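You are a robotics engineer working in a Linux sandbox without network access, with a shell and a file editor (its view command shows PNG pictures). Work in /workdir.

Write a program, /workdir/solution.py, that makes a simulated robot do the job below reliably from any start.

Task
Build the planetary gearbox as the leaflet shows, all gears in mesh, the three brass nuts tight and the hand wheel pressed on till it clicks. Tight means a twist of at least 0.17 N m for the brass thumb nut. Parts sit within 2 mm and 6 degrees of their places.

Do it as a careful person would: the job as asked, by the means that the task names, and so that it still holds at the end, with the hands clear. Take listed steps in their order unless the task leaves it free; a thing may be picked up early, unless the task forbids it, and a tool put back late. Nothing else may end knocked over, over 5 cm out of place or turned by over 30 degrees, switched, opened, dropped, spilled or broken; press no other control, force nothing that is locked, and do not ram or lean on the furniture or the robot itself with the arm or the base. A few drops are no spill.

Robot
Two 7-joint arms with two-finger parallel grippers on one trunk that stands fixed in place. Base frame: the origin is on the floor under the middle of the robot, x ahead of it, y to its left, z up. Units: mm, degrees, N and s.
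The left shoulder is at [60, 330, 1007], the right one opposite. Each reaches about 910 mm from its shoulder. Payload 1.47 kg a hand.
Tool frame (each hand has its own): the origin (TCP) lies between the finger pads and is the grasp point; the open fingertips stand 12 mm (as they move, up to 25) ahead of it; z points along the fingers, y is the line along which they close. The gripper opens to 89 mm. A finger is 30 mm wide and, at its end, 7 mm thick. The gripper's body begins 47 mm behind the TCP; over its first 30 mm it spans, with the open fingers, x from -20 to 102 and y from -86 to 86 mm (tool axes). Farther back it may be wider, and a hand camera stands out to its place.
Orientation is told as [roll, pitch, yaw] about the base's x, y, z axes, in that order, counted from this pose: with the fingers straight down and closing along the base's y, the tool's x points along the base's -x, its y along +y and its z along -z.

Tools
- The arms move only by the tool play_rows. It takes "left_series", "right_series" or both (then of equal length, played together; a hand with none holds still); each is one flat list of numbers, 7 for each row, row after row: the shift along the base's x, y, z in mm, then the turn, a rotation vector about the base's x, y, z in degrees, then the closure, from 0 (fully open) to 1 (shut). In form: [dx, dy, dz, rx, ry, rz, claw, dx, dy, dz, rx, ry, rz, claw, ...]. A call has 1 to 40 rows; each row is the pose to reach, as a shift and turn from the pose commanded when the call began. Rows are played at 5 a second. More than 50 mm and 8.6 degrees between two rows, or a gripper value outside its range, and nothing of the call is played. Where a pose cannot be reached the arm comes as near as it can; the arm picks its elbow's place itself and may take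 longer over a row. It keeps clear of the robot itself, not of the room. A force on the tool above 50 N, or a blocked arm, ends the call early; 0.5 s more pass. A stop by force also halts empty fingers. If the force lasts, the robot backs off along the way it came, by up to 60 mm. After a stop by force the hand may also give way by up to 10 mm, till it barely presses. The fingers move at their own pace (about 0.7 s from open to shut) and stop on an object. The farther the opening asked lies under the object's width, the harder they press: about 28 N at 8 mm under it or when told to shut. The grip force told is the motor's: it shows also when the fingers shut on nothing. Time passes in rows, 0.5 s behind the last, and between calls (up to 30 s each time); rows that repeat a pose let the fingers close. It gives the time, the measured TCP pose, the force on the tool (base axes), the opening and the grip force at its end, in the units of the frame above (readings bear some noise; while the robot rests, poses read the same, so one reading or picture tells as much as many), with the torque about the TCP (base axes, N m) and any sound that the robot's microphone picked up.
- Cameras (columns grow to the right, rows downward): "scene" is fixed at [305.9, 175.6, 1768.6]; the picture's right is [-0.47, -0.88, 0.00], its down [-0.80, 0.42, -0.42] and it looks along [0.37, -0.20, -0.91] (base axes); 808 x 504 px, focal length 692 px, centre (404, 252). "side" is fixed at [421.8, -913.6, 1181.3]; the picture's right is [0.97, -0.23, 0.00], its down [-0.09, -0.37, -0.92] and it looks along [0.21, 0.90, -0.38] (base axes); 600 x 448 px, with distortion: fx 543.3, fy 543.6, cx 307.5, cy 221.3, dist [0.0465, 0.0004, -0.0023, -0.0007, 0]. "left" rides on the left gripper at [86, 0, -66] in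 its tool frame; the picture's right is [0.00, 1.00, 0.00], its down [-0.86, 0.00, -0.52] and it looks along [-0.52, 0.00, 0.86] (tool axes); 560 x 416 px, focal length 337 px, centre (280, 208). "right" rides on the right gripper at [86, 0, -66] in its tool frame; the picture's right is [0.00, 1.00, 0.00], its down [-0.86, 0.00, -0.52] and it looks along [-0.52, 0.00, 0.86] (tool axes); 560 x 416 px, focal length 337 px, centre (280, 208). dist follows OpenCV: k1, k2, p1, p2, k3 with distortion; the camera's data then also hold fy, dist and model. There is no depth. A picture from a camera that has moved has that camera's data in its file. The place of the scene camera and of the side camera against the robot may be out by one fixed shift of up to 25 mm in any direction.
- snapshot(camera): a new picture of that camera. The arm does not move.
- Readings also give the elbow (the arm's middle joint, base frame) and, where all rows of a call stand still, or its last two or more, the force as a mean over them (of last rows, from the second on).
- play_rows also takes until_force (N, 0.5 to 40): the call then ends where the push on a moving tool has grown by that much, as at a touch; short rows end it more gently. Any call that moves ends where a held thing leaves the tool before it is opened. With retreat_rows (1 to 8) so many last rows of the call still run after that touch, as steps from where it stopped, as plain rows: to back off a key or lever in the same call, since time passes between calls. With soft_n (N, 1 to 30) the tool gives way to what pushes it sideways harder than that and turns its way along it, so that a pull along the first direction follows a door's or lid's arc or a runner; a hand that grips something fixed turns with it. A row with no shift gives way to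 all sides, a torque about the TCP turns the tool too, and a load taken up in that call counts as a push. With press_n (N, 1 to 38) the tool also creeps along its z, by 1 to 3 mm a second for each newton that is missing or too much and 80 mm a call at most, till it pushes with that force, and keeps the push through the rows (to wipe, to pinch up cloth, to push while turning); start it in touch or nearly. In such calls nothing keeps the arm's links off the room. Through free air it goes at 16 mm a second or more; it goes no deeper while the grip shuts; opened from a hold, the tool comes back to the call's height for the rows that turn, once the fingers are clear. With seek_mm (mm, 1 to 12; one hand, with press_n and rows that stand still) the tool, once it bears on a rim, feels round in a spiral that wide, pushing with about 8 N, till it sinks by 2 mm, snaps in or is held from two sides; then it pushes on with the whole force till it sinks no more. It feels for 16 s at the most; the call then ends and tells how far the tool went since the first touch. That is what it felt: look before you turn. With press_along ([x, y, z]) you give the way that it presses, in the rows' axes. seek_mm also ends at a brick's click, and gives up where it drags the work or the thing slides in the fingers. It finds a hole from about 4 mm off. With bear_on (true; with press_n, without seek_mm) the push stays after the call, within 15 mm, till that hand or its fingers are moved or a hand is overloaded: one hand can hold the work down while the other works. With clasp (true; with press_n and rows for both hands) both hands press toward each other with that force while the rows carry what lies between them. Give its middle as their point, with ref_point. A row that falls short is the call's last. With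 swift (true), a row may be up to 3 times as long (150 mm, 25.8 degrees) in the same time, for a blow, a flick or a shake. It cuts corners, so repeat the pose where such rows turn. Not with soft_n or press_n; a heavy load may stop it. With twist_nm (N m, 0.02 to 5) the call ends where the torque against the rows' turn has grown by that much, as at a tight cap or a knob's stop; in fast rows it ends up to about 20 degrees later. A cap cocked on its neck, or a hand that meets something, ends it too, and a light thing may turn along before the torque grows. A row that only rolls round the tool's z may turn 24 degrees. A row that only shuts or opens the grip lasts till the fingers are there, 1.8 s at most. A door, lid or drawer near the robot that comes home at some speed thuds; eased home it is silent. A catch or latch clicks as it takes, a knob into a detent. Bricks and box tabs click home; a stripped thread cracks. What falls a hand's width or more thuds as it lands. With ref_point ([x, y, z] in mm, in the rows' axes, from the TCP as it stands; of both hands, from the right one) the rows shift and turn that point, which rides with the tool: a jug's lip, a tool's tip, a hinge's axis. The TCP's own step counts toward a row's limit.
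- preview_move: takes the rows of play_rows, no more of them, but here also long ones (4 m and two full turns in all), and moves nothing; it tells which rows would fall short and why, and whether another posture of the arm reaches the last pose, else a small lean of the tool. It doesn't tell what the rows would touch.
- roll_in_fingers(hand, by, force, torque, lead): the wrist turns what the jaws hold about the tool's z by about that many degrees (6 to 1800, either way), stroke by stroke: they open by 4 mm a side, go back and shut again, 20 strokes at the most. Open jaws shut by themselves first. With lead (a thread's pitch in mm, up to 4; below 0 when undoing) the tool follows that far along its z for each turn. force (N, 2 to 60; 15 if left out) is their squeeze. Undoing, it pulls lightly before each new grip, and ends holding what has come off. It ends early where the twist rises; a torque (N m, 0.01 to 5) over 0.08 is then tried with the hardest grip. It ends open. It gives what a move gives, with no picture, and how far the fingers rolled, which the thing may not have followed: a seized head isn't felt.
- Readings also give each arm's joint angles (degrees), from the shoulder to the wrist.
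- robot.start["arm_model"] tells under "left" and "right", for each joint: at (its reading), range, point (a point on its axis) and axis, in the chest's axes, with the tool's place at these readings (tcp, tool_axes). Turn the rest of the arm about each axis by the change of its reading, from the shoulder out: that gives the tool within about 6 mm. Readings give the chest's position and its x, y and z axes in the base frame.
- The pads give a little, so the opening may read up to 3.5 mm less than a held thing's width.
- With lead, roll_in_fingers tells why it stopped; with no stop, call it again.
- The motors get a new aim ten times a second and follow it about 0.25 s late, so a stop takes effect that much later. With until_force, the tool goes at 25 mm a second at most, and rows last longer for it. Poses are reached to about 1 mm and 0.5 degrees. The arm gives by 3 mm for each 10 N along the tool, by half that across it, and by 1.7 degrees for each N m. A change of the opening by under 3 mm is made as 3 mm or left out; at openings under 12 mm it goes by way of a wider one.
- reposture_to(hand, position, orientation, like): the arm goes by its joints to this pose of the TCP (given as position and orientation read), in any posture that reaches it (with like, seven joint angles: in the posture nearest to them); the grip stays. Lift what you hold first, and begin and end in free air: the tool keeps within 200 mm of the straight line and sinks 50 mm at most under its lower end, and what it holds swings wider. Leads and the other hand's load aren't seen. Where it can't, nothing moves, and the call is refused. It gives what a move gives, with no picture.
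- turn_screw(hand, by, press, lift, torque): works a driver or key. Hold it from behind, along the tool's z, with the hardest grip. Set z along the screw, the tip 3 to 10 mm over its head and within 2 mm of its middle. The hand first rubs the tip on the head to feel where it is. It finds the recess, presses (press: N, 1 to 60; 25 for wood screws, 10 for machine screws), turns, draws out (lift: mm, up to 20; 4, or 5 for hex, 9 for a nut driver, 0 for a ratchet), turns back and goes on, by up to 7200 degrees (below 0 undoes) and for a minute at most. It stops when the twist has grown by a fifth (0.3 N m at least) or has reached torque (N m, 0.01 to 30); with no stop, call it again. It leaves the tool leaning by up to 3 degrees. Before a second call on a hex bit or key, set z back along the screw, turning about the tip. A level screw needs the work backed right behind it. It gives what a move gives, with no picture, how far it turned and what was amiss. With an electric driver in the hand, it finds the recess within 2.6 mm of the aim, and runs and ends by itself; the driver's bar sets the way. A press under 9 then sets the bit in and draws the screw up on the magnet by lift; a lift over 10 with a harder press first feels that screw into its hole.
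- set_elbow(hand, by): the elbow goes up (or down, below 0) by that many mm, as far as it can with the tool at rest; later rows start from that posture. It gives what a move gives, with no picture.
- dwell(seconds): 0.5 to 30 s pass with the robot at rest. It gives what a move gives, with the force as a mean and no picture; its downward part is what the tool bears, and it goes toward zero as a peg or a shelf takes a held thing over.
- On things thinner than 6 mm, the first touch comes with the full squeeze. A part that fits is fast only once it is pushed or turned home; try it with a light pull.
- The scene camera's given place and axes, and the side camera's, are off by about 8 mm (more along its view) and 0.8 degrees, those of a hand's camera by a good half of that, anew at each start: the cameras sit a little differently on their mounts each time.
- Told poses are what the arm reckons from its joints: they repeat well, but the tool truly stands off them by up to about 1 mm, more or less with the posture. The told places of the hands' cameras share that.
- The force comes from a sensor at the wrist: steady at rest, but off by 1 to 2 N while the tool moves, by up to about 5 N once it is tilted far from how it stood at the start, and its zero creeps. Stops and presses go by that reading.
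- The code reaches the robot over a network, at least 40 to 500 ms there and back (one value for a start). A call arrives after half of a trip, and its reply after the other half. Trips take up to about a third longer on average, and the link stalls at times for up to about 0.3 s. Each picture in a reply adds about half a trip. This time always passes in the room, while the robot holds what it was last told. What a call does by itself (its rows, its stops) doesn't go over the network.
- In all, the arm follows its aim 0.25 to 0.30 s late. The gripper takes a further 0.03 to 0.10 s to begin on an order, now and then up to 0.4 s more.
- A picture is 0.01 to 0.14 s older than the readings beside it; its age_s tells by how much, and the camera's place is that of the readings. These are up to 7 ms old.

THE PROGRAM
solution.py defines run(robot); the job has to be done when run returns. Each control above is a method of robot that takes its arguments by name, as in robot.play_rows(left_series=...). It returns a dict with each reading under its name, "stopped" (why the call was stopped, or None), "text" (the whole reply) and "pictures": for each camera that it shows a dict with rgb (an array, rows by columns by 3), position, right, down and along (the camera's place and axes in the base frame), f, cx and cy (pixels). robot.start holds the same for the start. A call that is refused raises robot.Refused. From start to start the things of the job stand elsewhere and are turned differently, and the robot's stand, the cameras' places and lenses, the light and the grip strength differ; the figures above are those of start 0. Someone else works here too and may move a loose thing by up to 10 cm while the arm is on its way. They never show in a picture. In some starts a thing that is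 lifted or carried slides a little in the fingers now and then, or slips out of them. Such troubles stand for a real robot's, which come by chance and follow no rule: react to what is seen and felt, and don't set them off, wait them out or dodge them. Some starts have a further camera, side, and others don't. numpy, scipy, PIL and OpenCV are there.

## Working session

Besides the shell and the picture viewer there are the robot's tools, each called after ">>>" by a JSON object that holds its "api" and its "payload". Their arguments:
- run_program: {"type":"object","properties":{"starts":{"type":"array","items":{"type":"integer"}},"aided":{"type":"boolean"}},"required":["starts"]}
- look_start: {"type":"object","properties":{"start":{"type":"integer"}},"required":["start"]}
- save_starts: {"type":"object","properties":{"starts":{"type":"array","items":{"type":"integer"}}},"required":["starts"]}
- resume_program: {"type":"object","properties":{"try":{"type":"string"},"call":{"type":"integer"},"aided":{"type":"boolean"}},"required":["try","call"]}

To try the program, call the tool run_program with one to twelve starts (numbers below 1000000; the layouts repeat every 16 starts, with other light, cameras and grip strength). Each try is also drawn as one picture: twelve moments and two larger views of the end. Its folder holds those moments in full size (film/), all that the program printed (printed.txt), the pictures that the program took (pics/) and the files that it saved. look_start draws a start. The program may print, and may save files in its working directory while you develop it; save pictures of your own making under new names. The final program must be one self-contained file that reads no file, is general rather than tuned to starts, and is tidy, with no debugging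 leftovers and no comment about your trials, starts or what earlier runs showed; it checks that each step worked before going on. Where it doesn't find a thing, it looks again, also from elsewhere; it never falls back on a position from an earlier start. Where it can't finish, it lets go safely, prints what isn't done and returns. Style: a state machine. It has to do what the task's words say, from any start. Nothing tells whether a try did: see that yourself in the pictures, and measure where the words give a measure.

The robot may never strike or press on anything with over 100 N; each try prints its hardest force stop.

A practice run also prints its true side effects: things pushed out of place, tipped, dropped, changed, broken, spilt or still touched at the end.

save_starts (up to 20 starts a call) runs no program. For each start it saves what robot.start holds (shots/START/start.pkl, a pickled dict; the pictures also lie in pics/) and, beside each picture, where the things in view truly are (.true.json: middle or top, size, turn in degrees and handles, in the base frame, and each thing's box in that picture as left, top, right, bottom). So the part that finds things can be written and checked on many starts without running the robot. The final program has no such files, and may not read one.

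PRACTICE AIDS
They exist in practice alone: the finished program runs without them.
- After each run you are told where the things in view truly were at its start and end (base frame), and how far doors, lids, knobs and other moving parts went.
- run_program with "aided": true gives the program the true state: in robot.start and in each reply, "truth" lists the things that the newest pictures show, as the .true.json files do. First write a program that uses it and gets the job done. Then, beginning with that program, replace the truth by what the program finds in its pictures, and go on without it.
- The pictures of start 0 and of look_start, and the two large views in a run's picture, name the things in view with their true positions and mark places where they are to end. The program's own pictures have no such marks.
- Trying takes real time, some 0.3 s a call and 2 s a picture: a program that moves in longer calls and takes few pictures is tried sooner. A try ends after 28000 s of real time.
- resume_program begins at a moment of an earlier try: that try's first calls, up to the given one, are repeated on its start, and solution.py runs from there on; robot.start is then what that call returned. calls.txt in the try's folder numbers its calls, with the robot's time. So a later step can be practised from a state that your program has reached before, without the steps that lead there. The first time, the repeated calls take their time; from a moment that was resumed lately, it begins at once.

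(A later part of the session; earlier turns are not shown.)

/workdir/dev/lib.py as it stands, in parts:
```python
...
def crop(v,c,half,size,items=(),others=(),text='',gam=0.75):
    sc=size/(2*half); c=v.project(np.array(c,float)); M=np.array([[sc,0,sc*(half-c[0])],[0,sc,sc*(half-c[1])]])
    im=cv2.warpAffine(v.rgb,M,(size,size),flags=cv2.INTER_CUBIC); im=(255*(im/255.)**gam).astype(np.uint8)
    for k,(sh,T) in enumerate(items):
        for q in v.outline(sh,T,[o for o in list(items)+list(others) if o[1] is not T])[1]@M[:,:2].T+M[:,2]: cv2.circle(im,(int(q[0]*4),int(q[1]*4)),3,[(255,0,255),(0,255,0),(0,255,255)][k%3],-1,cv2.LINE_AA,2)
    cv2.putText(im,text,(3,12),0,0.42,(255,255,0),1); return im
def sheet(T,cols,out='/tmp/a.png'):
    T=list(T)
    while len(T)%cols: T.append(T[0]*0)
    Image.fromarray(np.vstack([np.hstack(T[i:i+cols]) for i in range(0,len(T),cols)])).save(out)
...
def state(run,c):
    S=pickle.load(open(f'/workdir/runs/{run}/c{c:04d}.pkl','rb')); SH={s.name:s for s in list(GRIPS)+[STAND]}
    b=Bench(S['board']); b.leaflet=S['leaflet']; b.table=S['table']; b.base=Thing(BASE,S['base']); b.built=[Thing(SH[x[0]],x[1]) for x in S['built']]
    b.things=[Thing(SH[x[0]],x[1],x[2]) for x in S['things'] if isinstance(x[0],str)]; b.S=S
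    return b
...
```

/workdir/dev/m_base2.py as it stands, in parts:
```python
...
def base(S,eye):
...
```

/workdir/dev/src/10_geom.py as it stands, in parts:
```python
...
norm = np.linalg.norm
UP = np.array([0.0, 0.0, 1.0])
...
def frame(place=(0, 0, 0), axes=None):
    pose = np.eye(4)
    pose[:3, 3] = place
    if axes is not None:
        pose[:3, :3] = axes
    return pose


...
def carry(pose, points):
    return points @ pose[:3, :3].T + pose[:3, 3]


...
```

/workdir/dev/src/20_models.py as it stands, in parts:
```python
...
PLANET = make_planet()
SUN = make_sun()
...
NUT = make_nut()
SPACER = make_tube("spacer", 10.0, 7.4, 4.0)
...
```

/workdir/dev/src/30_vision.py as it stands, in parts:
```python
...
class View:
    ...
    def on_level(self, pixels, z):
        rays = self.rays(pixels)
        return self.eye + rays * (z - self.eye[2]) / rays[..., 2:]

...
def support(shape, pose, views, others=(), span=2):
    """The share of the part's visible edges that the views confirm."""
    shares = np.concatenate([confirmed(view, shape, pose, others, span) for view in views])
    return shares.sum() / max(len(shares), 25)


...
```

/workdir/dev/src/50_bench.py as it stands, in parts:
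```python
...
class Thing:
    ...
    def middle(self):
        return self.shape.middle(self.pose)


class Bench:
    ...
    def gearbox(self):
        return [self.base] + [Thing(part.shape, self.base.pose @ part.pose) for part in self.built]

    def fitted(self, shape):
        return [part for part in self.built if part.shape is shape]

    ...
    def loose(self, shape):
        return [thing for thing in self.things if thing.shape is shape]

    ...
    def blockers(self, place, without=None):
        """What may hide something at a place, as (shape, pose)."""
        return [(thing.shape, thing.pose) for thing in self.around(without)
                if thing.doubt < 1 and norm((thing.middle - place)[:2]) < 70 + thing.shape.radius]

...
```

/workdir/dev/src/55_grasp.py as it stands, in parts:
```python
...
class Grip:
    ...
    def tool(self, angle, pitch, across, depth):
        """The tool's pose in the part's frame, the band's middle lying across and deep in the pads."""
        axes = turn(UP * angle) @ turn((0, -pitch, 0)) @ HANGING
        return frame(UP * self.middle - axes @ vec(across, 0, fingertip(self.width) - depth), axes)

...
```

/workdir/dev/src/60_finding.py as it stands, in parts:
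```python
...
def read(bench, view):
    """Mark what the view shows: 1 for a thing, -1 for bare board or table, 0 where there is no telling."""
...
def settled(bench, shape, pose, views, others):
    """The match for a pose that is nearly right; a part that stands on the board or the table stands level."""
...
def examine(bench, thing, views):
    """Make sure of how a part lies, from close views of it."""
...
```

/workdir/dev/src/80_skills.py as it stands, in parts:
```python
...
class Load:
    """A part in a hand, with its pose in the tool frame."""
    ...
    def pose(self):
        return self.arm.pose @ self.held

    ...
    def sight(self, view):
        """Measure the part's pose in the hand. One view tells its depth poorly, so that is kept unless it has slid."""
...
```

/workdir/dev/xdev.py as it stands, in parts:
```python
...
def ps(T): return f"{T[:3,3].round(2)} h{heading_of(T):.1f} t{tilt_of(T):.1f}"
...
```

```bash
cd /workdir; X="settled|^       |^  grip|^  box|^  held|TEXT|float" dev/lg 019_start13 0 900 | cut -c1-150 | head -70
```

```text
 !stop t42.6 p[594.7 -119.1 778.] F[0.6 -0.1 0.2] M[0.03, 0.11, 0.0] g0.0/22.4 touch
 !stop t98.7 p[595.2 -98.6 778.7] F[0.1 0. 0.5] M[0.01, 0.01, 0.0] g0.0/21.8 touch
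 things riri782,208 riri812,374t10 ouca789,-105 mica696,-105 hawh647,-204 nunu625,-71 nunu572,-45 plpl604,181 plpl543,169t62 plpl668,186 plpl657,243 p
CHECK 48 t113 make_room large bearing
 inspect large bearing v20 [600.23 114.99 753.9] h-12.7 t0.0
CHECK 53 t158 plan_move large bearing
CHECK 53 t158 move_part large bearing
 !stop t177.4 p[598. 267. 780.6] F[-0.2 -0.3 0.3] M[0.04, -0.02, 0.0] g31.2/24.0 touch
CHECK 63 t180 choose large bearing
CHECK 63 t180 make_room large bearing
CHECK 63 t180 shift_base large bearing
 !stop t201.6 p[631.3 88.5 797.9] F[-0.2 0.7 -7.4] M[-0.09, 0.25, -0.08] g80.8/27.7 touch
 trim left [0. 0. 0.59]
 trim right [0. 0. -0.06]
CHECK 86 t226 choose ring
 inspect ring v32 [782.83 208.1 753.9] h99.2 t0.0
CHECK 91 t243 fetch ring
CHECK 97 t252 fit_part ring
 lowered 0.4 lat [0.4 -0.1] mouth [0. 0.] 0.0 F [-0.8 0.1 2.1]
CHECK 109 t287 check ring
 SEATED ring v39 [-0.2 0.1 0.1] h-0.4 t0.3 s0.77
CHECK 113 t292 choose ring
 inspect ring v41 [812.73 371.82 749.72] h-31.3 t10.5
CHECK 117 t301 fetch ring
CHECK 123 t319 fit_part ring
 lowered 0.6 lat [0.5 -0.3] mouth [0. 0.] 0.0 F [-0.7 0. 2.]
CHECK 134 t350 check ring
 SEATED ring v48 [0.2 -0.1 0.8] h-0.4 t0.1 s0.72
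CHECK 138 t355 choose cover
 inspect cover v50 [759.38 -268.01 753.9] h60.3 t0.0
CHECK 143 t369 fetch cover
TROUBLE fetch the cover is not in the hand
CHECK 147 t383 recover cover
CHECK 153 t393 choose cover
 inspect cover v55 [774.45 -193.87 753.9] h62.2 t0.0
CHECK 157 t400 fetch cover
CHECK 163 t412 fit_part cover
 lowered 0.5 lat [-0.5 -0.1] mouth [0. 0.] 0.0 F [0. -0.4 2.5]
CHECK 177 t451 check cover
 SEATED cover v62 [-0.2 -0.4 0.5] h-0.1 t0.8 s0.67
CHECK 181 t455 choose nut
 inspect nut v64 [572.4 -44.67 753.9] h-0.2 t0.0
CHECK 185 t461 fetch nut
CHECK 193 t481 fit_part nut
 !stop t499.6 p[611. 123.2 870.69] F[-0.1 -1.9 -1.] M[-0.08, 0.03, 0.01] g23.2/24.3 touch
 nut z85.6 t499.6 p[611. 123.2 870.69] F[-0.1 -1.9 -1.] M[-0.08, 0.03, 0.01] g23.2/24.3 touch
 !short t505.6 p[611.1 124.4 868.09] F[-2.9 0.8 4.3] M[0.05, 0.15, 0.04] g23.2/23.7 
 nut z83.0 t505.6 p[611.1 124.4 868.09] F[-2.9 0.8 4.3] M[0.05, 0.15, 0.04] g23.2/23.7 
CHECK 205 t509 check nut
 SEATED nut v71 [0.1 -1. 1.6] h-0.0 t0.7 s0.77
CHECK 209 t515 tighten_nut nut
 * t585.6 p[611.4 123.9 865.19] F[0.4 -0.4 -0.6] M[0.07, 0.04, 0.03] g35.6/0.1 {'fingers rolled': 1090.0, 'strokes': 7}
 * t640.7 p[610.8 124.3 863.49] F[0.4 -0.3 -0.6] M[0.07, 0.06, 0.02] g36.4/0.1 the twist at the wrist rose to the torque asked for {'fingers rolled': 
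CHECK 216 t642 choose nut
 inspect nut v74 [624.34 -70.42 753.9] h0.0 t0.0
CHECK 221 t656 fetch nut
CHECK 227 t666 fit_part nut
 !stop t690.5 p[610.3 44.3 869.24] F[0.4 -1.1 -0.4] M[0.12, 0.1, 0.0] g24.0/25.3 touch
 nut z85.0 t690.5 p[610.3 44.3 869.24] F[0.4 -1.1 -0.4] M[0.12, 0.1, 0.0] g24.0/25.3 touch
 !short t696.7 p[610.7 44.8 868.14] F[-2.3 -2.4 2.5] M[0.11, 0.11, 0.03] g24.0/25.5 
 nut z83.9 t696.7 p[610.7 44.8 868.14] F[-2.3 -2.4 2.5] M[0.11, 0.11, 0.03] g24.0/25.5 
CHECK 239 t700 check nut
 SEATED nut v81 [0.4 -0.6 2.] h0.0 t0.6 s0.80
CHECK 243 t707 tighten_nut nut
 * t787.6 p[610.7 44.8 866.69] F[0.5 0.1 -0.2] M[0.01, 0.05, 0.02] g35.6/0.1 {'fingers rolled': 1080.0, 'strokes': 7}
 * t841.9 p[610. 45.2 864.89] F[0.5 -0.2 -0.4] M[0.06, 0.05, 0.02] g35.6/0.0 the twist at the wrist rose to the torque asked for {'fingers rolled': 61
CHECK 251 t844 choose nut
 inspect nut v84 [628.52 -302.82 739.9] h4.7 t0.0
CHECK 256 t858 plan_move nut
CHECK 256 t858 move_part nut
```

```bash
cd /workdir; X="settled|^       |^  grip|TEXT|float" dev/lg 019_start13 256 900 | cut -c1-150 | head -50; X="settled|^       |TEXT|float" dev/lg 019_start13 143 147 | cut -c1-150; dev/py <<'E'
T=[]
b=state('019_start13',256)
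for n in (83,84): v=rv('019_start13',n); T.append(crop(v,(628.5,-302.8,747),60,400,[(t.shape,t.pose) for t in b.things if t.shape is NUT],text=str(n)))
b=state('019_start0',373)
for n in (119,120): v=rv('019_start0',n); T.append(crop(v,carry(b.base.pose,UP*65),110,400,[(t.shape,t.pose) for t in b.gearbox()[-3:]],text=str(n)))
for n in (33,34,47,48): v=rv('019_start10',n); T.append(crop(v,v.on_level(v.centre,760),280,400,text=str(n)))
sheet(T,4)
E
```

```text
CHECK 256 t858 plan_move nut
CHECK 256 t858 move_part nut
 held v86 [-4.43 -0.11 28.11] p-2.1 r-0.3 h90.2 0.88
 !stop t877.5 p[714.4 -236. 783.64] F[0.7 -0.6 0.2] M[0.11, 0.04, 0.01] g23.2/25.0 touch
CHECK 266 t880 choose nut
 inspect nut v88 [708.64 -236.37 753.9] h98.0 t0.0
CHECK 270 t886 plan_move nut
CHECK 270 t886 move_part nut
 held v90 [0.28 -0.01 30.9] p-1.4 r0.3 h89.9 0.86
 !stop t900.4 p[709.1 -236.4 784.44] F[0.2 -0.8 0.1] M[0.15, 0.03, 0.0] g23.2/24.3 touch
CHECK 280 t903 choose nut
 inspect nut v92 [709.37 -235.82 753.9] h97.7 t0.0
CHECK 284 t908 plan_move nut
CHECK 284 t908 move_part nut
 held v94 [-0.04 -0.29 30.23] p-1.3 r-0.1 h89.8 0.84
 !stop t922.7 p[709. -235.6 783.64] F[0.3 -0.6 0.] M[0.11, 0.03, 0.01] g23.2/24.3 touch
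CHECK 294 t926 choose nut
 inspect nut v96 [709.14 -235.46 753.9] h98.1 t0.0
CHECK 298 t931 plan_move nut
CHECK 298 t931 move_part nut
 held v98 [0.64 -0.07 30.3] p-1.6 r-0.0 h89.8 0.84
 !stop t944.5 p[708.9 -236.2 784.44] F[0.8 -0.7 0.] M[0.13, 0.06, 0.01] g23.2/24.0 touch
CHECK 308 t947 choose nut
 inspect nut v100 [709.63 -235.97 753.9] h97.3 t0.0
CHECK 312 t952 plan_move nut
CHECK 312 t952 move_part nut
 held v102 [0.47 -0.06 30.33] p-1.7 r0.0 h89.9 0.84
 !stop t966.5 p[709. -236. 784.34] F[0.5 -0.6 -0.1] M[0.12, 0.02, 0.01] g23.2/24.8 touch
CHECK 322 t969 choose nut
 inspect nut v104 [709.4 -235.63 753.9] h98.3 t0.0
CHECK 326 t974 plan_move nut
CHECK 326 t974 move_part nut
 held v106 [0.3 0. 30.31] p-1.8 r0.0 h90.1 0.84
 !stop t988.7 p[709.2 -236.5 784.24] F[0.6 -0.6 0.2] M[0.12, 0.06, 0.01] g23.2/24.1 touch
CHECK 336 t992 choose nut
 inspect nut v108 [709.34 -236.08 753.9] h98.3 t0.0
CHECK 340 t997 plan_move nut
CHECK 340 t997 move_part nut
 held v110 [0.46 -0.03 30.42] p-1.6 r0.0 h90.4 0.83
 !stop t1010.6 p[708.9 -236.1 784.04] F[0.6 -0.3 0.2] M[0.08, 0.05, 0.01] g23.2/23.8 touch
CHECK 350 t1014 choose nut
 inspect nut v112 [709.47 -235.62 753.9] h98.4 t0.0
CHECK 354 t1019 plan_move nut
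CHECK 354 t1019 move_part nut
 held v114 [1.93 0.07 29.99] p-2.4 r-0.2 h90.0 0.82
 !stop t1032.5 p[709.2 -236.1 784.74] F[0.2 -0.5 -0.2] M[0.1, 0.01, 0.0] g23.2/25.6 touch
CHECK 364 t1035 choose nut
 inspect nut v116 [709.85 -235.65 753.9] h98.3 t0.0
CHECK 368 t1040 plan_move nut
CHECK 368 t1040 move_part nut
CHECK 143 t369 fetch cover
TROUBLE fetch the cover is not in the hand
CHECK 147 t383 recover cover
```

View /tmp/a.png

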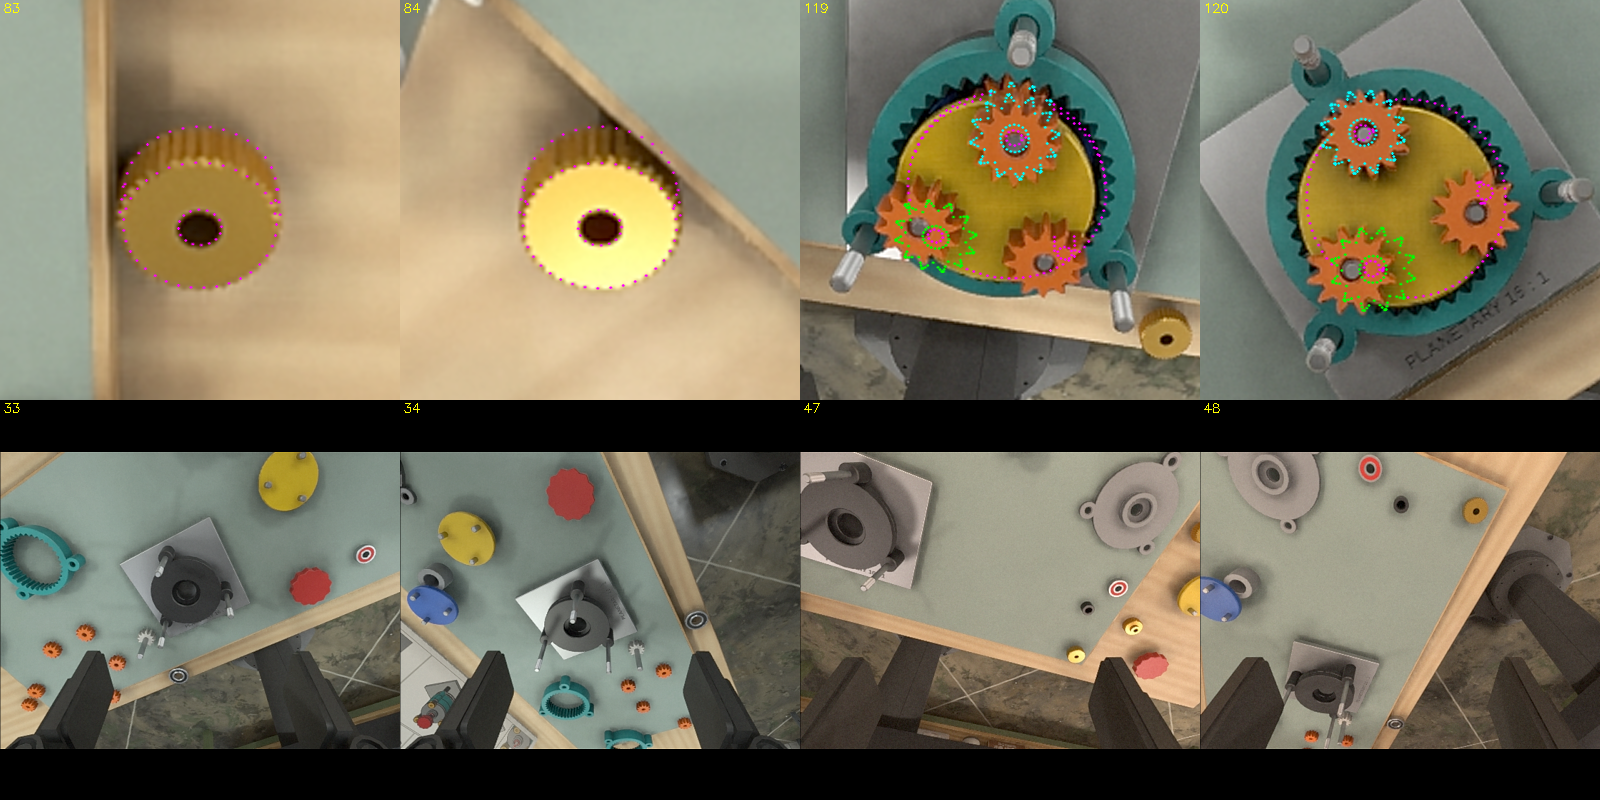

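```bash
cd /workdir; X="^       |TEXT" dev/lg 019_start0 361 372 | cut -c1-150; dev/py <<'E'
T=[]
b=state('019_start0',361)
for n in (111,112,117,118): v=rv('019_start0',n); T.append(crop(v,carry(b.base.pose,UP*65),100,400,[(t.shape,t.pose) for t in b.gearbox()[-3:]],text=str(n)))
sheet(T,4)
E
```

```text
CHECK 361 t1109 fit_part planet
 held v117 [-1.37 0.26 28.87] p-1.3 r-0.0 h-76.1 0.72
 box [117] [617.37 -23.11 755.28] h-0.2 t0.0 0.54
 settled [0.37 -0.06 -0.19]
 held v118 [-1.72 0.33 28.76] p-0.9 r0.0 h-75.4 0.70
 box [118] [617.2 -23.11 755.08] h-0.1 t0.0 0.54
 lowered 1.3 lat [-0.4 -0.6] mouth [0.1 -2.] 0.0 F [-1.1 0.7 3.1]
CHECK 369 t1139 check planet
 box [120] [617.8 -23.19 754.96] h0.3 t0.0 0.53
 SEATED planet v120 [0.2 0. -0.3] h-2.4 t1.3 s0.32
TROUBLE check the planet is not in its place
```

View /tmp/a.png

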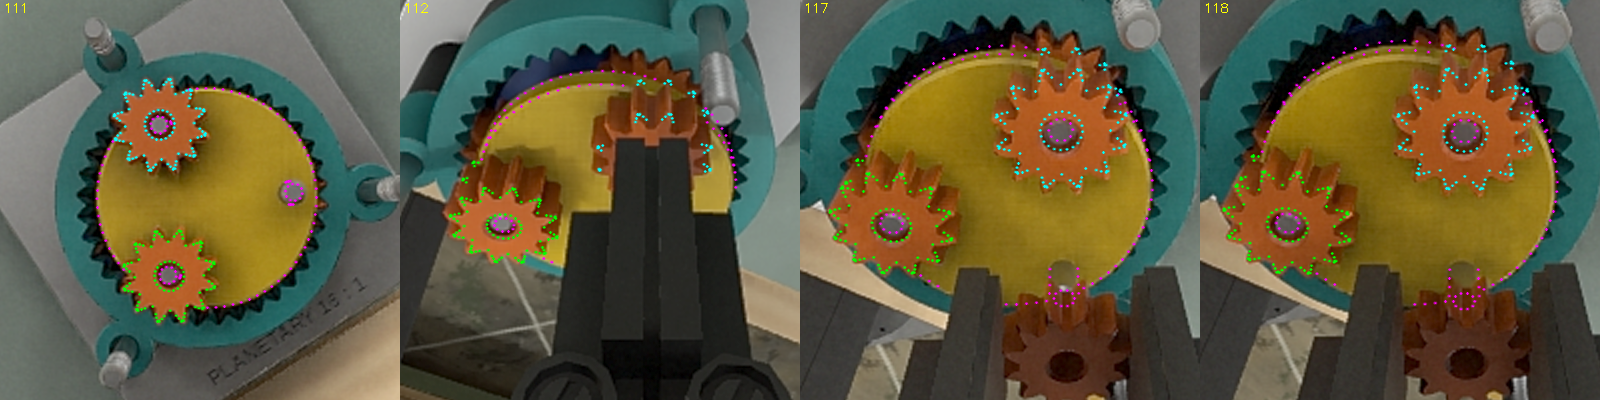

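```bash
cd /workdir; X="settled|^       |^  grip|^  held|^  box|TEXT" dev/lg 019_start12 348 555 | cut -c1-150 | grep -v -E "CHECK.*(fetch|check|fit_part)"| head -70; grep things runs/019_start12/log.txt
```

```text
CHECK 348 t880 choose planet
 inspect planet v108 None
CHECK 357 t904 choose planet
 inspect planet v112 [667.15 209.65 753.8] h29.5 t0.0
 lowered 0.4 lat [0.3 0.1] mouth [1.3 -0.6] 0.0 F [0.9 0.4 3.2]
 SEATED planet v119 [0.6 -0.2 5.] h0.5 t3.5 s0.52
 pushed -0.4
 float v119 [-0. -1.3]h-0.7 [-11.3 17.8]c0.7/1.1
CHECK 389 t993 choose planet
 inspect planet v122 None
CHECK 398 t1017 choose planet
 inspect planet v126 None
CHECK 406 t1040 choose planet
 inspect planet v130 None
CHECK 414 t1063 choose planet
 inspect planet v134 [558.25 232.08 753.8] h27.4 t0.0
 lowered -0.5 lat [0.4 -0.] mouth [-0.3 -1.1] 0.0 F [-0.2 0.2 1.5]
 SEATED planet v140 [0.1 -1.8 2.7] h-0.1 t2.2 s0.55
 pushed 0.3
 float v140 [-0.3 -2.3]h0.1 [-11.8 16.6]c1.4/2.2 [-12. -21.1]c1.6/0.5
CHECK 443 t1156 choose planet
 inspect planet v143 [577.99 297.61 739.8] h17.7 t0.0
 lowered 0.3 lat [-0.1 -0.2] mouth [-0.3 -2.2] 0.0 F [0.5 0.2 2.]
 SEATED planet v149 [1.3 -0.3 4.6] h0.4 t1.6 s0.50
 !short t1240.0 p[652.4 -31. 850.55] F[0.3 -1.6 8.8] M[0.07, 0.07, 0.0] g0.0/21.6 
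 !short t1241.6 p[650.7 -31.2 878.45] F[0.1 -0.5 0.1] M[0.07, 0.03, 0.0] g0.0/22.6 
 pushed 0.8
 float v149 [-11.1 17.2]c0.9/1.5 [-10.6 -20.2]c1.4/1.1 [22. -0.8]c1.6/1.4
CHECK 473 t1242 mesh_planets ring
TROUBLE mesh_planets the gearbox does not show as it should
CHECK 475 t1246 recover ring
 float v154 [-10.5 17.7]c0.1/0.7 [-9.8 -19.7]c1.6/1.4 [22.4 -0.5]c0.9/0.5
CHECK 483 t1265 mesh_planets ring
 float v156 [-10.1 18.2]c-0.1/0.4 [-10.7 -19.5]c0.5/0.7 [22.3 -0.5]c1.1/0.7
 float v158 [-10.1 18.4]c-0.0/0.5 [-10.5 -19.5]c1.1/0.8 [22.3 -0.4]c0.9/0.6
 float v160 [-10.1 18.5]c0.2/0.5 [-10.9 -19.2]c0.3/0.3 [22.3 -0.4]c1.0/0.6
 float v162 [-10.5 18.7]c0.3/0.4 [-10.7 -19.2]c0.7/0.5 [22.3 -0.1]c0.6/0.2
CHECK 523 t1363 choose ring
 inspect ring v164 [823.15 248.1 750.32] h157.2 t14.4
CHECK 528 t1380 plan_move ring
CHECK 528 t1380 move_part ring
 !stop t1401.6 p[730.7 171.8 830.37] F[-0.3 1.2 1.1] M[-0.19, 0.01, -0.09] g70.3/0.1 stopped in row 8 (left hand): the held thing left the tool; 
 stopped in row 8 (left hand): the held thing left the tool; the commanded pose is now the measured one [19.5 16.2 40.9]
TROUBLE move_part the left arm did not get through
CHECK 535 t1402 recover ring
 float v169 [-10.7 18.7]c0.1/0.2 [-10.8 -19.2]c0.6/0.4 [22.2 0.1]c0.4/0.4
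CHECK 544 t1422 mesh_planets ring
CHECK 544 t1422 choose ring
 inspect ring v171 [778.24 206. 753.8] h34.2 t0.0
 lowered 0.2 lat [-0.2 -0.] mouth [0. 0.] 0.0 F [-0.4 1.2 2.6]
  things riri824,250t15 riri777,66 ouca788,-206 mica694,-206 hawh687,-313 plpl603,80 plpl668,210 nunu553,-367 plpl542,58t60 plpl580,297 plpl595,-91 nunu529,-80 nunu635,-417 plpl559,233 smbe619,-135 coco788,-421t10 labe669,123 insu562,-288 spsp531,144t13
```

```bash
cd /workdir; dev/py <<'E'
T=[]; run='019_start12'
for c,ns,sh in ((348,(107,108),PLANET),(389,(121,122),PLANET),(398,(125,126),PLANET),(406,(129,130),PLANET),(798,(254,255),SPACER)):
    b=state(run,c); V=[rv(run,n) for n in ns]
    for v in V: read(b,v)
    p=V[0].on_level(V[0].centre,760); t=min(b.loose(sh),key=lambda t:norm(t.middle-p))
    m=settled(b,sh,t.pose,V,b.blockers(t.middle,t)); print(c,ps(t.pose),'->',ps(m.pose),f'sup {m.support:.2f} fill {m.fill:.2f} disc {m.discord:.1f}')
    t0=time.time(); r=examine(b,t,V); m=settled(b,sh,t.pose,V,b.blockers(t.middle,t)); print('   ',r,ps(t.pose),f'{m.support:.2f} {time.time()-t0:.1f}s')
    for v in V: T.append(crop(v,t.middle,40,300,[(sh,t.pose)],text=str(c)))
sheet(T,5)
E
```

```text
348 [668.13 209.63 753.8 ] h119.7 t0.0 -> [667.35 209.32 753.8 ] h119.5 t0.0 sup 0.56 fill 0.98 disc 0.5
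    False [667.33 209.32 753.8 ] h-0.5 t0.0 0.55 1.2s
389 [558.52 233.77 753.8 ] h27.1 t0.0 -> [557.97 232.91 753.8 ] h27.0 t0.0 sup 0.52 fill 0.93 disc 0.3
    False [557.96 232.93 753.8 ] h-2.9 t0.0 0.51 1.3s
398 [558.39 232.8  753.8 ] h28.1 t0.0 -> [557.86 232.96 753.8 ] h27.3 t0.0 sup 0.53 fill 0.94 disc 0.4
    False [557.88 232.96 753.8 ] h-2.7 t0.0 0.53 1.3s
406 [558.32 232.72 753.8 ] h56.6 t0.0 -> [557.77 232.31 753.8 ] h57.7 t0.0 sup 0.53 fill 0.90 disc 0.3
    False [557.68 232.35 753.8 ] h27.4 t0.0 0.53 1.3s
798 [ 788.93 -207.05  752.3 ] h-58.9 t15.8 -> [ 790.07 -205.22  754.52] h-56.7 t12.2 sup 0.37 fill 0.92 disc 0.1
    True [ 794.08 -207.48  762.91] h31.9 t72.0 0.60 0.4s
```

View /tmp/a.png

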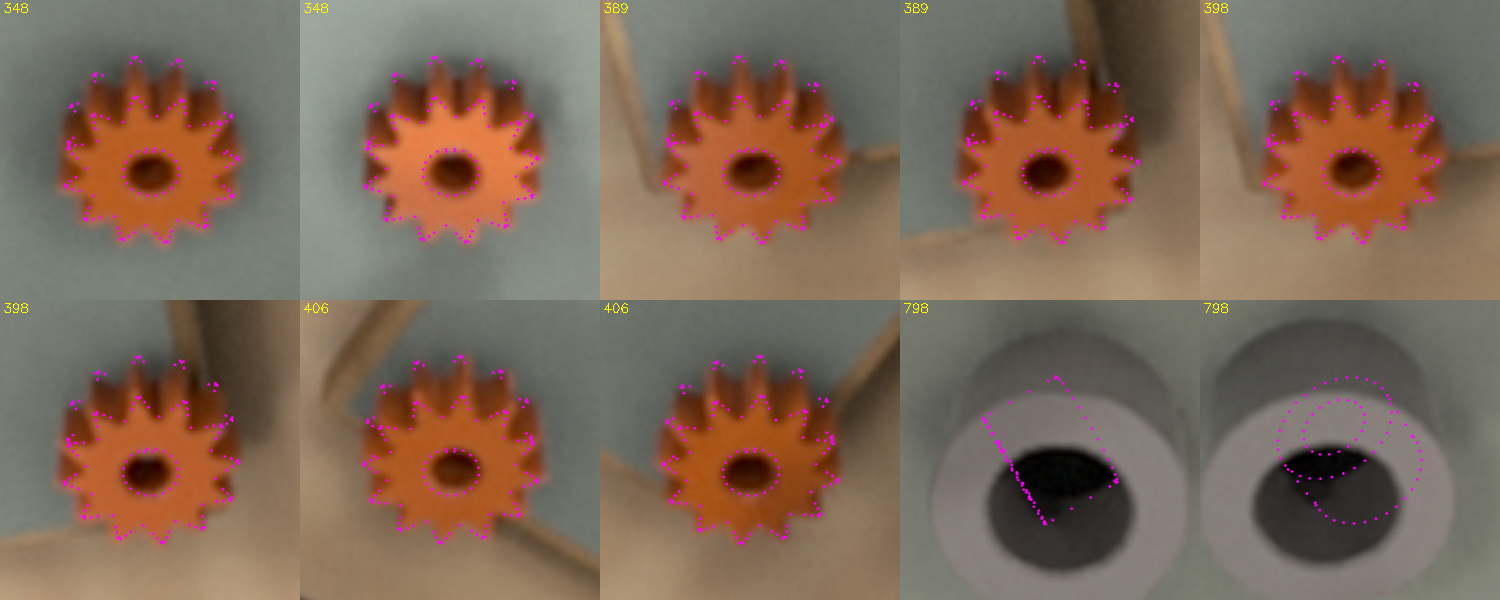

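```bash
cd /workdir; dev/py <<'E'
T=[]
for run,c,ns in (('019_start3',476,(150,151)),('019_start3',502,(160,161,167)),('019_start12',595,(184,185)),('019_start12',618,(193,194,214))):
    b=state(run,c); s=b.fitted(SUN)[0]; P=b.base.pose@frame((0,0,60),s.pose[:3,:3])
    for n in ns:
        v=rv(run,n); T.append(crop(v,carry(P,UP*35),45,300,[(SUN,P)] if 0 else [],text=str(n),gam=0.9))
sheet(T,5)
E
```

```text
(no output)
```

View /tmp/a.png

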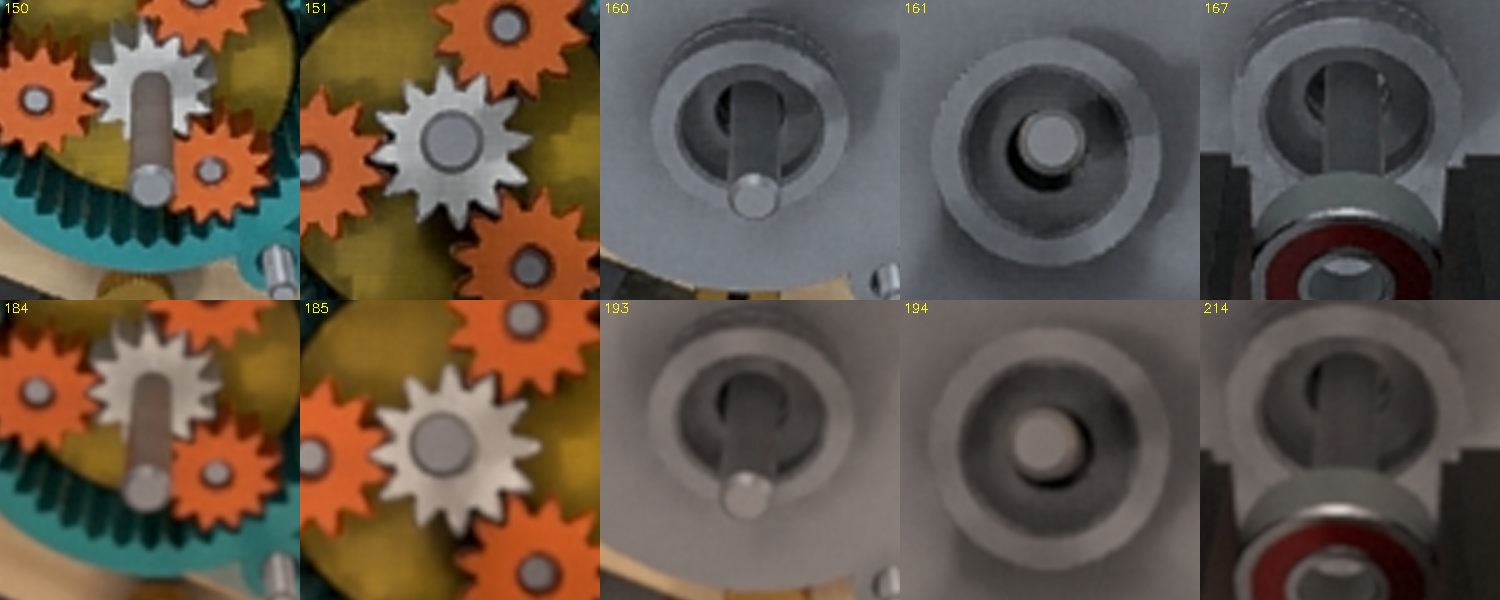

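```bash
cd /workdir; X="settled|^       |^  grip|^  box|TEXT|!stop" dev/lg 019_start12 842 936 | cut -c1-110 | grep -v CHECK | head -40; dev/py <<'E'
T=[]
for run,c,ns in (('019_start12',842,(268,269,270,271)),('019_start3',650,(206,207,208,209))):
    b=state(run,c); held=b.S['load'][2]
    class A: pose=np.eye(4)
    L=Load(A,SPACER,held)
    for n in ns:
        v=rv(run,n); L.sight(v); P=v.tool@L.held; T.append(crop(v,SPACER.middle(P),45,380,[(SPACER,P)],text=f'{n} {support(SPACER,P,[v]):.2f} {L.held[:3,3].round(1)}',gam=0.5))
sheet(T,4)
E
```

```text
 held v269 [-5.58 0.61 32.63] p3.9 r0.5 h20.9 0.55
 held v270 [-7.23 0.4 34.53] p6.0 r1.4 h12.5 0.62
 held v271 [-7.01 0.51 34.52] p4.9 r1.4 h12.7 0.56
 lowered 14.8 lat [1.8 -0.8] mouth [1.8 -0.6] 0.0 F [-0.4 0. 0.6]
 lowered 14.8 lat [2.4 -0.6] mouth [2.7 -0.8] 0.0 F [-0.2 0. 0.5]
 lowered 14.8 lat [1.3 -0.7] mouth [1. -0.4] 0.0 F [-0.6 0. 0.5]
 lowered 14.8 lat [1.8 -0.8] mouth [1.7 -1.4] 0.0 F [-0.6 -0.1 0.3]
 lowered 14.6 lat [2.3 0.2] mouth [2. 0.2] 0.0 F [-0.5 0. 0.3]
 lowered 14.9 lat [3. -0.6] mouth [3.6 -1.] 0.0 F [-0.7 0.1 0.5]
 lowered 14.7 lat [0.1 -0.4] mouth [0.1 -0.2] 0.0 F [-0.6 0.2 0.6]
 lowered 14.9 lat [1.9 -0.4] mouth [1.8 -0.6] 0.0 F [-0.5 0.3 0.3]
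TROUBLE fit_part the spacer does not go in
 inspect spacer v275 [664.13 103.75 753.8] h12.9 t0.0
 held v277 [-5.66 0.47 33.23] p3.6 r-0.7 h35.6 0.49
 held v278 [-5.79 0.67 33.28] p4.0 r-0.7 h35.7 0.65
 held v279 [-5.68 0.62 33.3] p3.8 r-0.7 h35.8 0.71
 held v280 [-5.86 0.82 33.27] p3.8 r-0.7 h35.6 0.55
 lowered 15.2 lat [1.8 -0.9] mouth [1.8 -0.6] 0.0 F [-0.5 0. 0.6]
 lowered 15.1 lat [2.3 -0.9] mouth [2.6 -1.2] 0.0 F [-0.6 0. 0.5]
 lowered 15.3 lat [0.7 -0.7] mouth [1.1 -0.1] 0.0 F [-0.4 -0.1 0.5]
 lowered 15.1 lat [1.8 -0.9] mouth [1.4 -1.3] 0.0 F [-0.7 0.3 0.4]
 lowered 15.2 lat [2.2 0.3] mouth [2.3 0.] 0.0 F [-0.8 0.2 0.3]
 lowered 14.3 lat [3.3 -1.9] mouth [3.3 -1.7] 0.0 F [0. -0.4 0.4]
 lowered 15.2 lat [0.7 0.6] mouth [0.4 0.4] 0.0 F [-0.5 0.1 0.]
 lowered 15.2 lat [2.3 -0.7] mouth [1.8 -0.6] 0.0 F [-0.3 0.4 0.4]
TROUBLE fit_part the spacer does not go in
```

View /tmp/a.png

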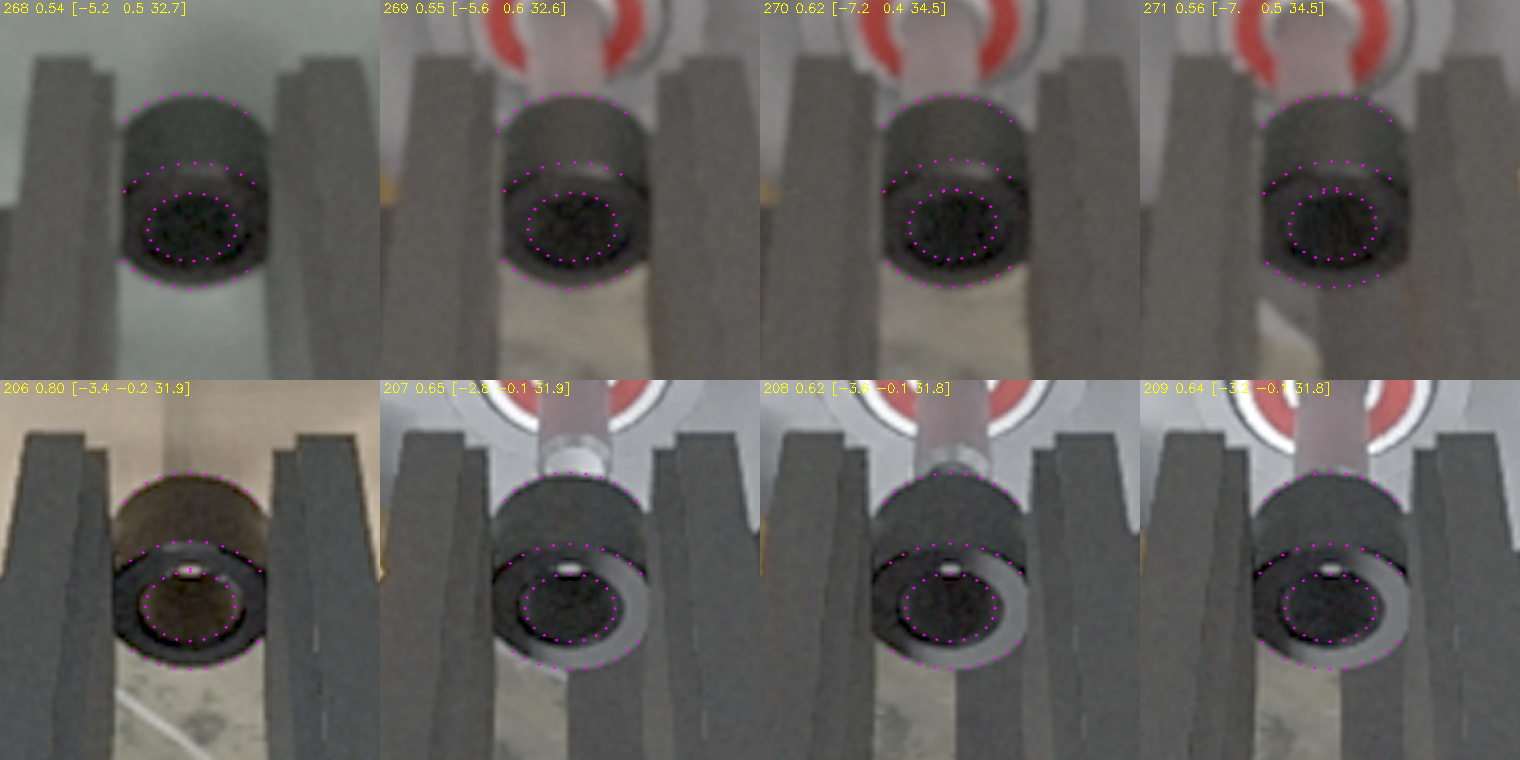

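```bash
cd /workdir; X="^       |^  grip|TEXT" dev/lg 019_start12 842 850 | cut -c1-130 | head -16; dev/py <<'E'
T=[]
run='019_start12'; b=state(run,842)
for n in (224,249,252,269,271):
    v=rv(run,n); T.append(crop(v,carry(b.base.pose,UP*95),110,400,[],text=f'{n}',gam=0.7))
T.append(cv2.resize(np.array(Image.open(sorted(glob.glob(f'/workdir/runs/{run}/film/*'))[-1]).convert('RGB')),(400,400)))
sheet(T,3)
E
ls runs/019_start12/film
```

```text
CHECK 842 t2488 fit_part spacer
 held v269 [-5.58 0.61 32.63] p3.9 r0.5 h20.9 0.55
 box [269] [627.31 -30.8 755.26] h-0.3 t0.0 0.43
 settled [-0.2 0.02 -0.31]
 held v270 [-7.23 0.4 34.53] p6.0 r1.4 h12.5 0.62
 box [270] [627.74 -30.95 755.61] h-0.3 t0.0 0.42
 settled [-0.24 0.35 0.29]
 held v271 [-7.01 0.51 34.52] p4.9 r1.4 h12.7 0.56
 box [271] [627.66 -30.71 755.09] h-0.5 t0.0 0.41
 !stop t2529.0 p[633.7 -31.2 893.27] F[-0.4 0. 0.6] M[0.01, -0.07, -0.01] g14.0/26.0 touch
 lowered 14.8 lat [1.8 -0.8] mouth [1.8 -0.6] 0.0 F [-0.4 0. 0.6]
 settled [-0.3 0.46 0.1]
 !stop t2539.6 p[634.3 -31. 893.27] F[-0.2 0. 0.5] M[0.01, -0.05, -0.01] g14.0/25.9 touch
 lowered 14.8 lat [2.4 -0.6] mouth [2.7 -0.8] 0.0 F [-0.2 0. 0.5]
 settled [-0.45 0.06 0.1]
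 !stop t2550.4 p[633.1 -31.1 893.27] F[-0.6 0. 0.5] M[0.01, -0.11, -0.01] g14.0/26.1 touch
00_0s.png
01_52s.png
02_174s.png
03_290s.png
04_479s.png
05_914s.png
06_1135s.png
07_1555s.png
08_1946s.png
09_2412s.png
10_3291s.png
11_3534s.png
```

View /tmp/a.png

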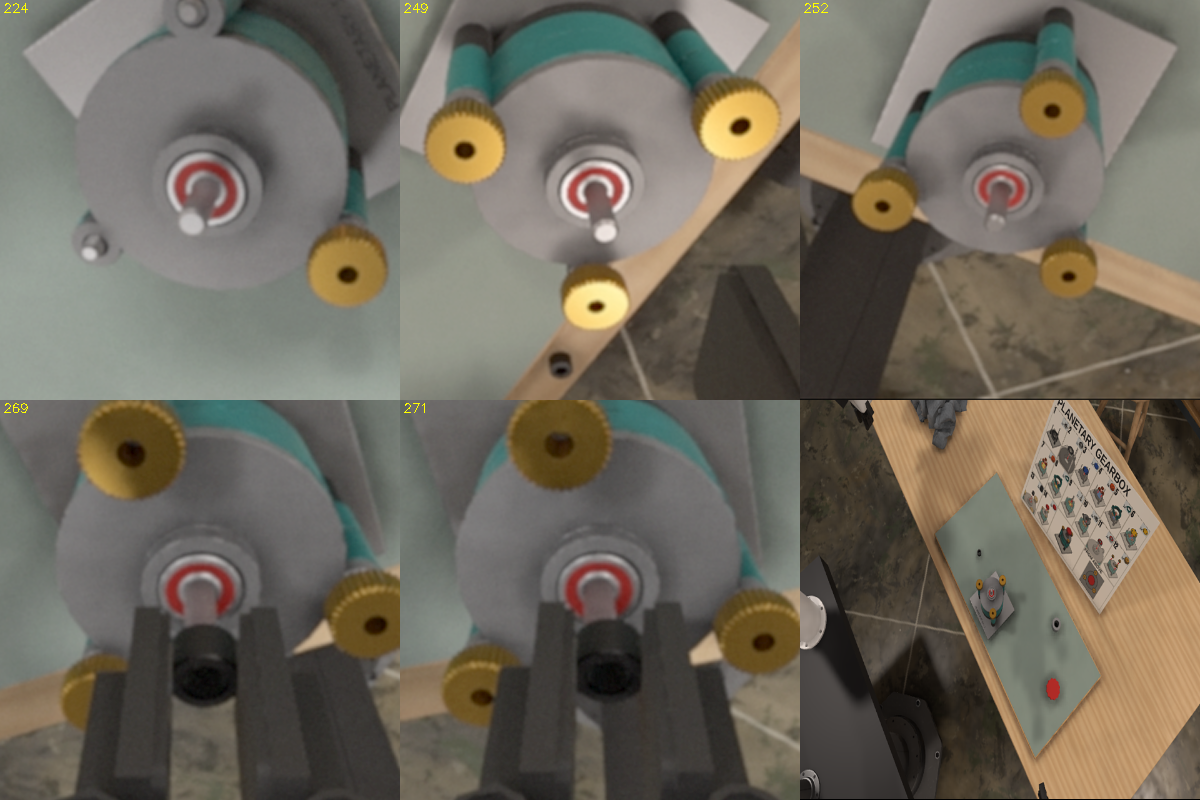

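```bash
cd /workdir; grep -h -A1 -E "^  grip" runs/019_start3/log.txt runs/019_start12/log.txt | grep -v "^--" | paste - - | sed -e 's/  */ /g' -e 's/\[ /[/g' -e 's/F\[[^]]*\]//' | grep -E "spacer|bearing|sun|wheel|nut" | cut -c1-170
```

```text
 grip large bearing right g32.0  [0.01 -0.01 26.72] p0.0 r0.2 h-15.1	 held v30 [-1.77 0.12 28.94] p1.0 r0.2 h-15.4 0.69
 grip input sun right g7.7  [-0.5 -0.21 49.12] p0.1 r0.5 h-0.0	 held v146 [-1.15 -0.18 49.11] p0.9 r0.5 h-0.7 0.62
 grip small bearing right g22.1  [0.03 -0.01 26.82] p0.2 r0.2 h-0.2	 held v165 [-0.55 -0.12 26.87] p1.8 r0.2 h-0.2 0.75
 grip nut right g24.0  [0.2 -0.04 30.22] p0.3 r0.3 h-165.2	 held v174 [0.12 0.11 30.15] p-0.7 r0.3 h-165.2 0.79
 grip nut right g23.0  [-14.18 -0.01 30.19] p20.0 r0.1 h-16.2	 held v183 [-11.68 -0.06 28.88] p18.1 r0.2 h-16.8 0.77
 grip nut right g23.0  [0.07 0.01 30.62] p-0.0 r-0.1 h-15.0	 held v187 [1.05 0.01 28.81] p-0.9 r-0.1 h-15.2 0.86
 grip nut right g23.0  [0.22 0.01 30.22] p-0.3 r-0.1 h0.3	 held v196 [0.23 0.08 30.14] p-1.6 r-0.1 h0.4 0.83
 grip spacer right g14.4  [-0.6 -0.02 29.72] p0.0 r0.2 h-0.2	 held v206 [-3.32 -0.14 31.81] p2.5 r0.2 h-0.0 0.80
 grip hand wheel right g45.4  [-7.15 -0.04 32.01] p0.0 r0.2 h105.0	 held v215 [-7.83 -0.23 32.32] p2.7 r0.2 h105.5 0.80
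 grip large bearing left g31.6  [0.06 -0.03 28.06] p0.0 r0.4 h29.7	 held v34 [-0.55 0.63 28.11] p1.1 r0.4 h29.7 0.51
 grip input sun right g7.6  [0.79 -0.09 49.25] p0.1 r0.2 h-0.1	 held v181 [0.41 -0.11 49.21] p0.8 r0.2 h0.5 0.47
 grip small bearing right g21.3  [-0.76 -0.01 27.45] p-0.1 r0.2 h30.0	 held v198 [-1.29 0.09 27.47] p0.7 r0.2 h30.0 0.70
 grip small bearing right g21.6  [0.07 0. 26.85] p-0.1 r-0.0 h90.0	 held v212 [0.04 -0.15 26.91] p2.5 r-0.0 h90.0 0.57
 grip nut left g23.5  [-0.28 0. 30.77] p-0.2 r-0.0 h-179.9	 held v221 [-0.89 0.16 30.64] p-0.3 r0.0 h-179.9 0.81
 grip nut right g23.5  [-0.06 -0.01 30.55] p0.0 r0.1 h14.9	 held v230 [0.38 -0.16 30.42] p-1.4 r0.1 h14.9 0.81
 grip nut right g24.1  [0.1 -0.01 30.45] p-0.1 r0.1 h90.1	 held v239 [0.22 -0.4 30.37] p-1.8 r0.1 h89.8 0.83
 grip nut right g24.1  [-0.1 -0. 31.05] p-0.0 r0.0 h-14.6	 held v246 [0.24 0.02 30.98] p-1.2 r-0.0 h-14.7 0.86
 grip spacer left g14.3  [0.09 -0. 29.17] p0.0 r0.0 h0.2	 held v261 [-4.24 0.3 32.22] p4.7 r0.6 h-9.4 0.55
 grip spacer left g14.0  [-0.76 0. 29.07] p0.0 r-0.0 h30.1	 held v268 [-5.07 0.27 32.58] p3.9 r0.5 h21.0 0.50
 grip spacer left g14.0  [-0.13 -0.01 29.37] p-0.2 r0.1 h30.0	 held v277 [-5.66 0.47 33.23] p3.6 r-0.7 h35.6 0.49
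 grip spacer left g14.0  [-0.38 0. 28.77] p-0.1 r-0.0 h30.1	 held v286 [-4.38 0.29 32.03] p3.9 r0.5 h21.2 0.52
 grip spacer left g14.3  [-0.62 0.01 29.07] p-0.1 r-0.1 h30.0	 held v295 [-6.03 0.25 33.55] p1.9 r1.4 h8.3 0.57
 grip spacer left g14.0  [0.11 -0.01 28.87] p-0.1 r0.1 h30.4	 held v302 [-5.33 0.49 32.83] p4.0 r-0.7 h36.1 0.53
 grip spacer left g14.0  [0.48 -0.02 28.37] p0.1 r0.2 h104.7	 held v311 [-3.73 0.27 32.6 ] p-1.6 r-0.7 h110.5 0.51
 grip spacer left g14.0  [0.09 0.01 29.47] p0.2 r-0.1 h-0.2	 held v320 [-4.36 0.27 32.79] p3.1 r0.4 h-9.4 0.51
```

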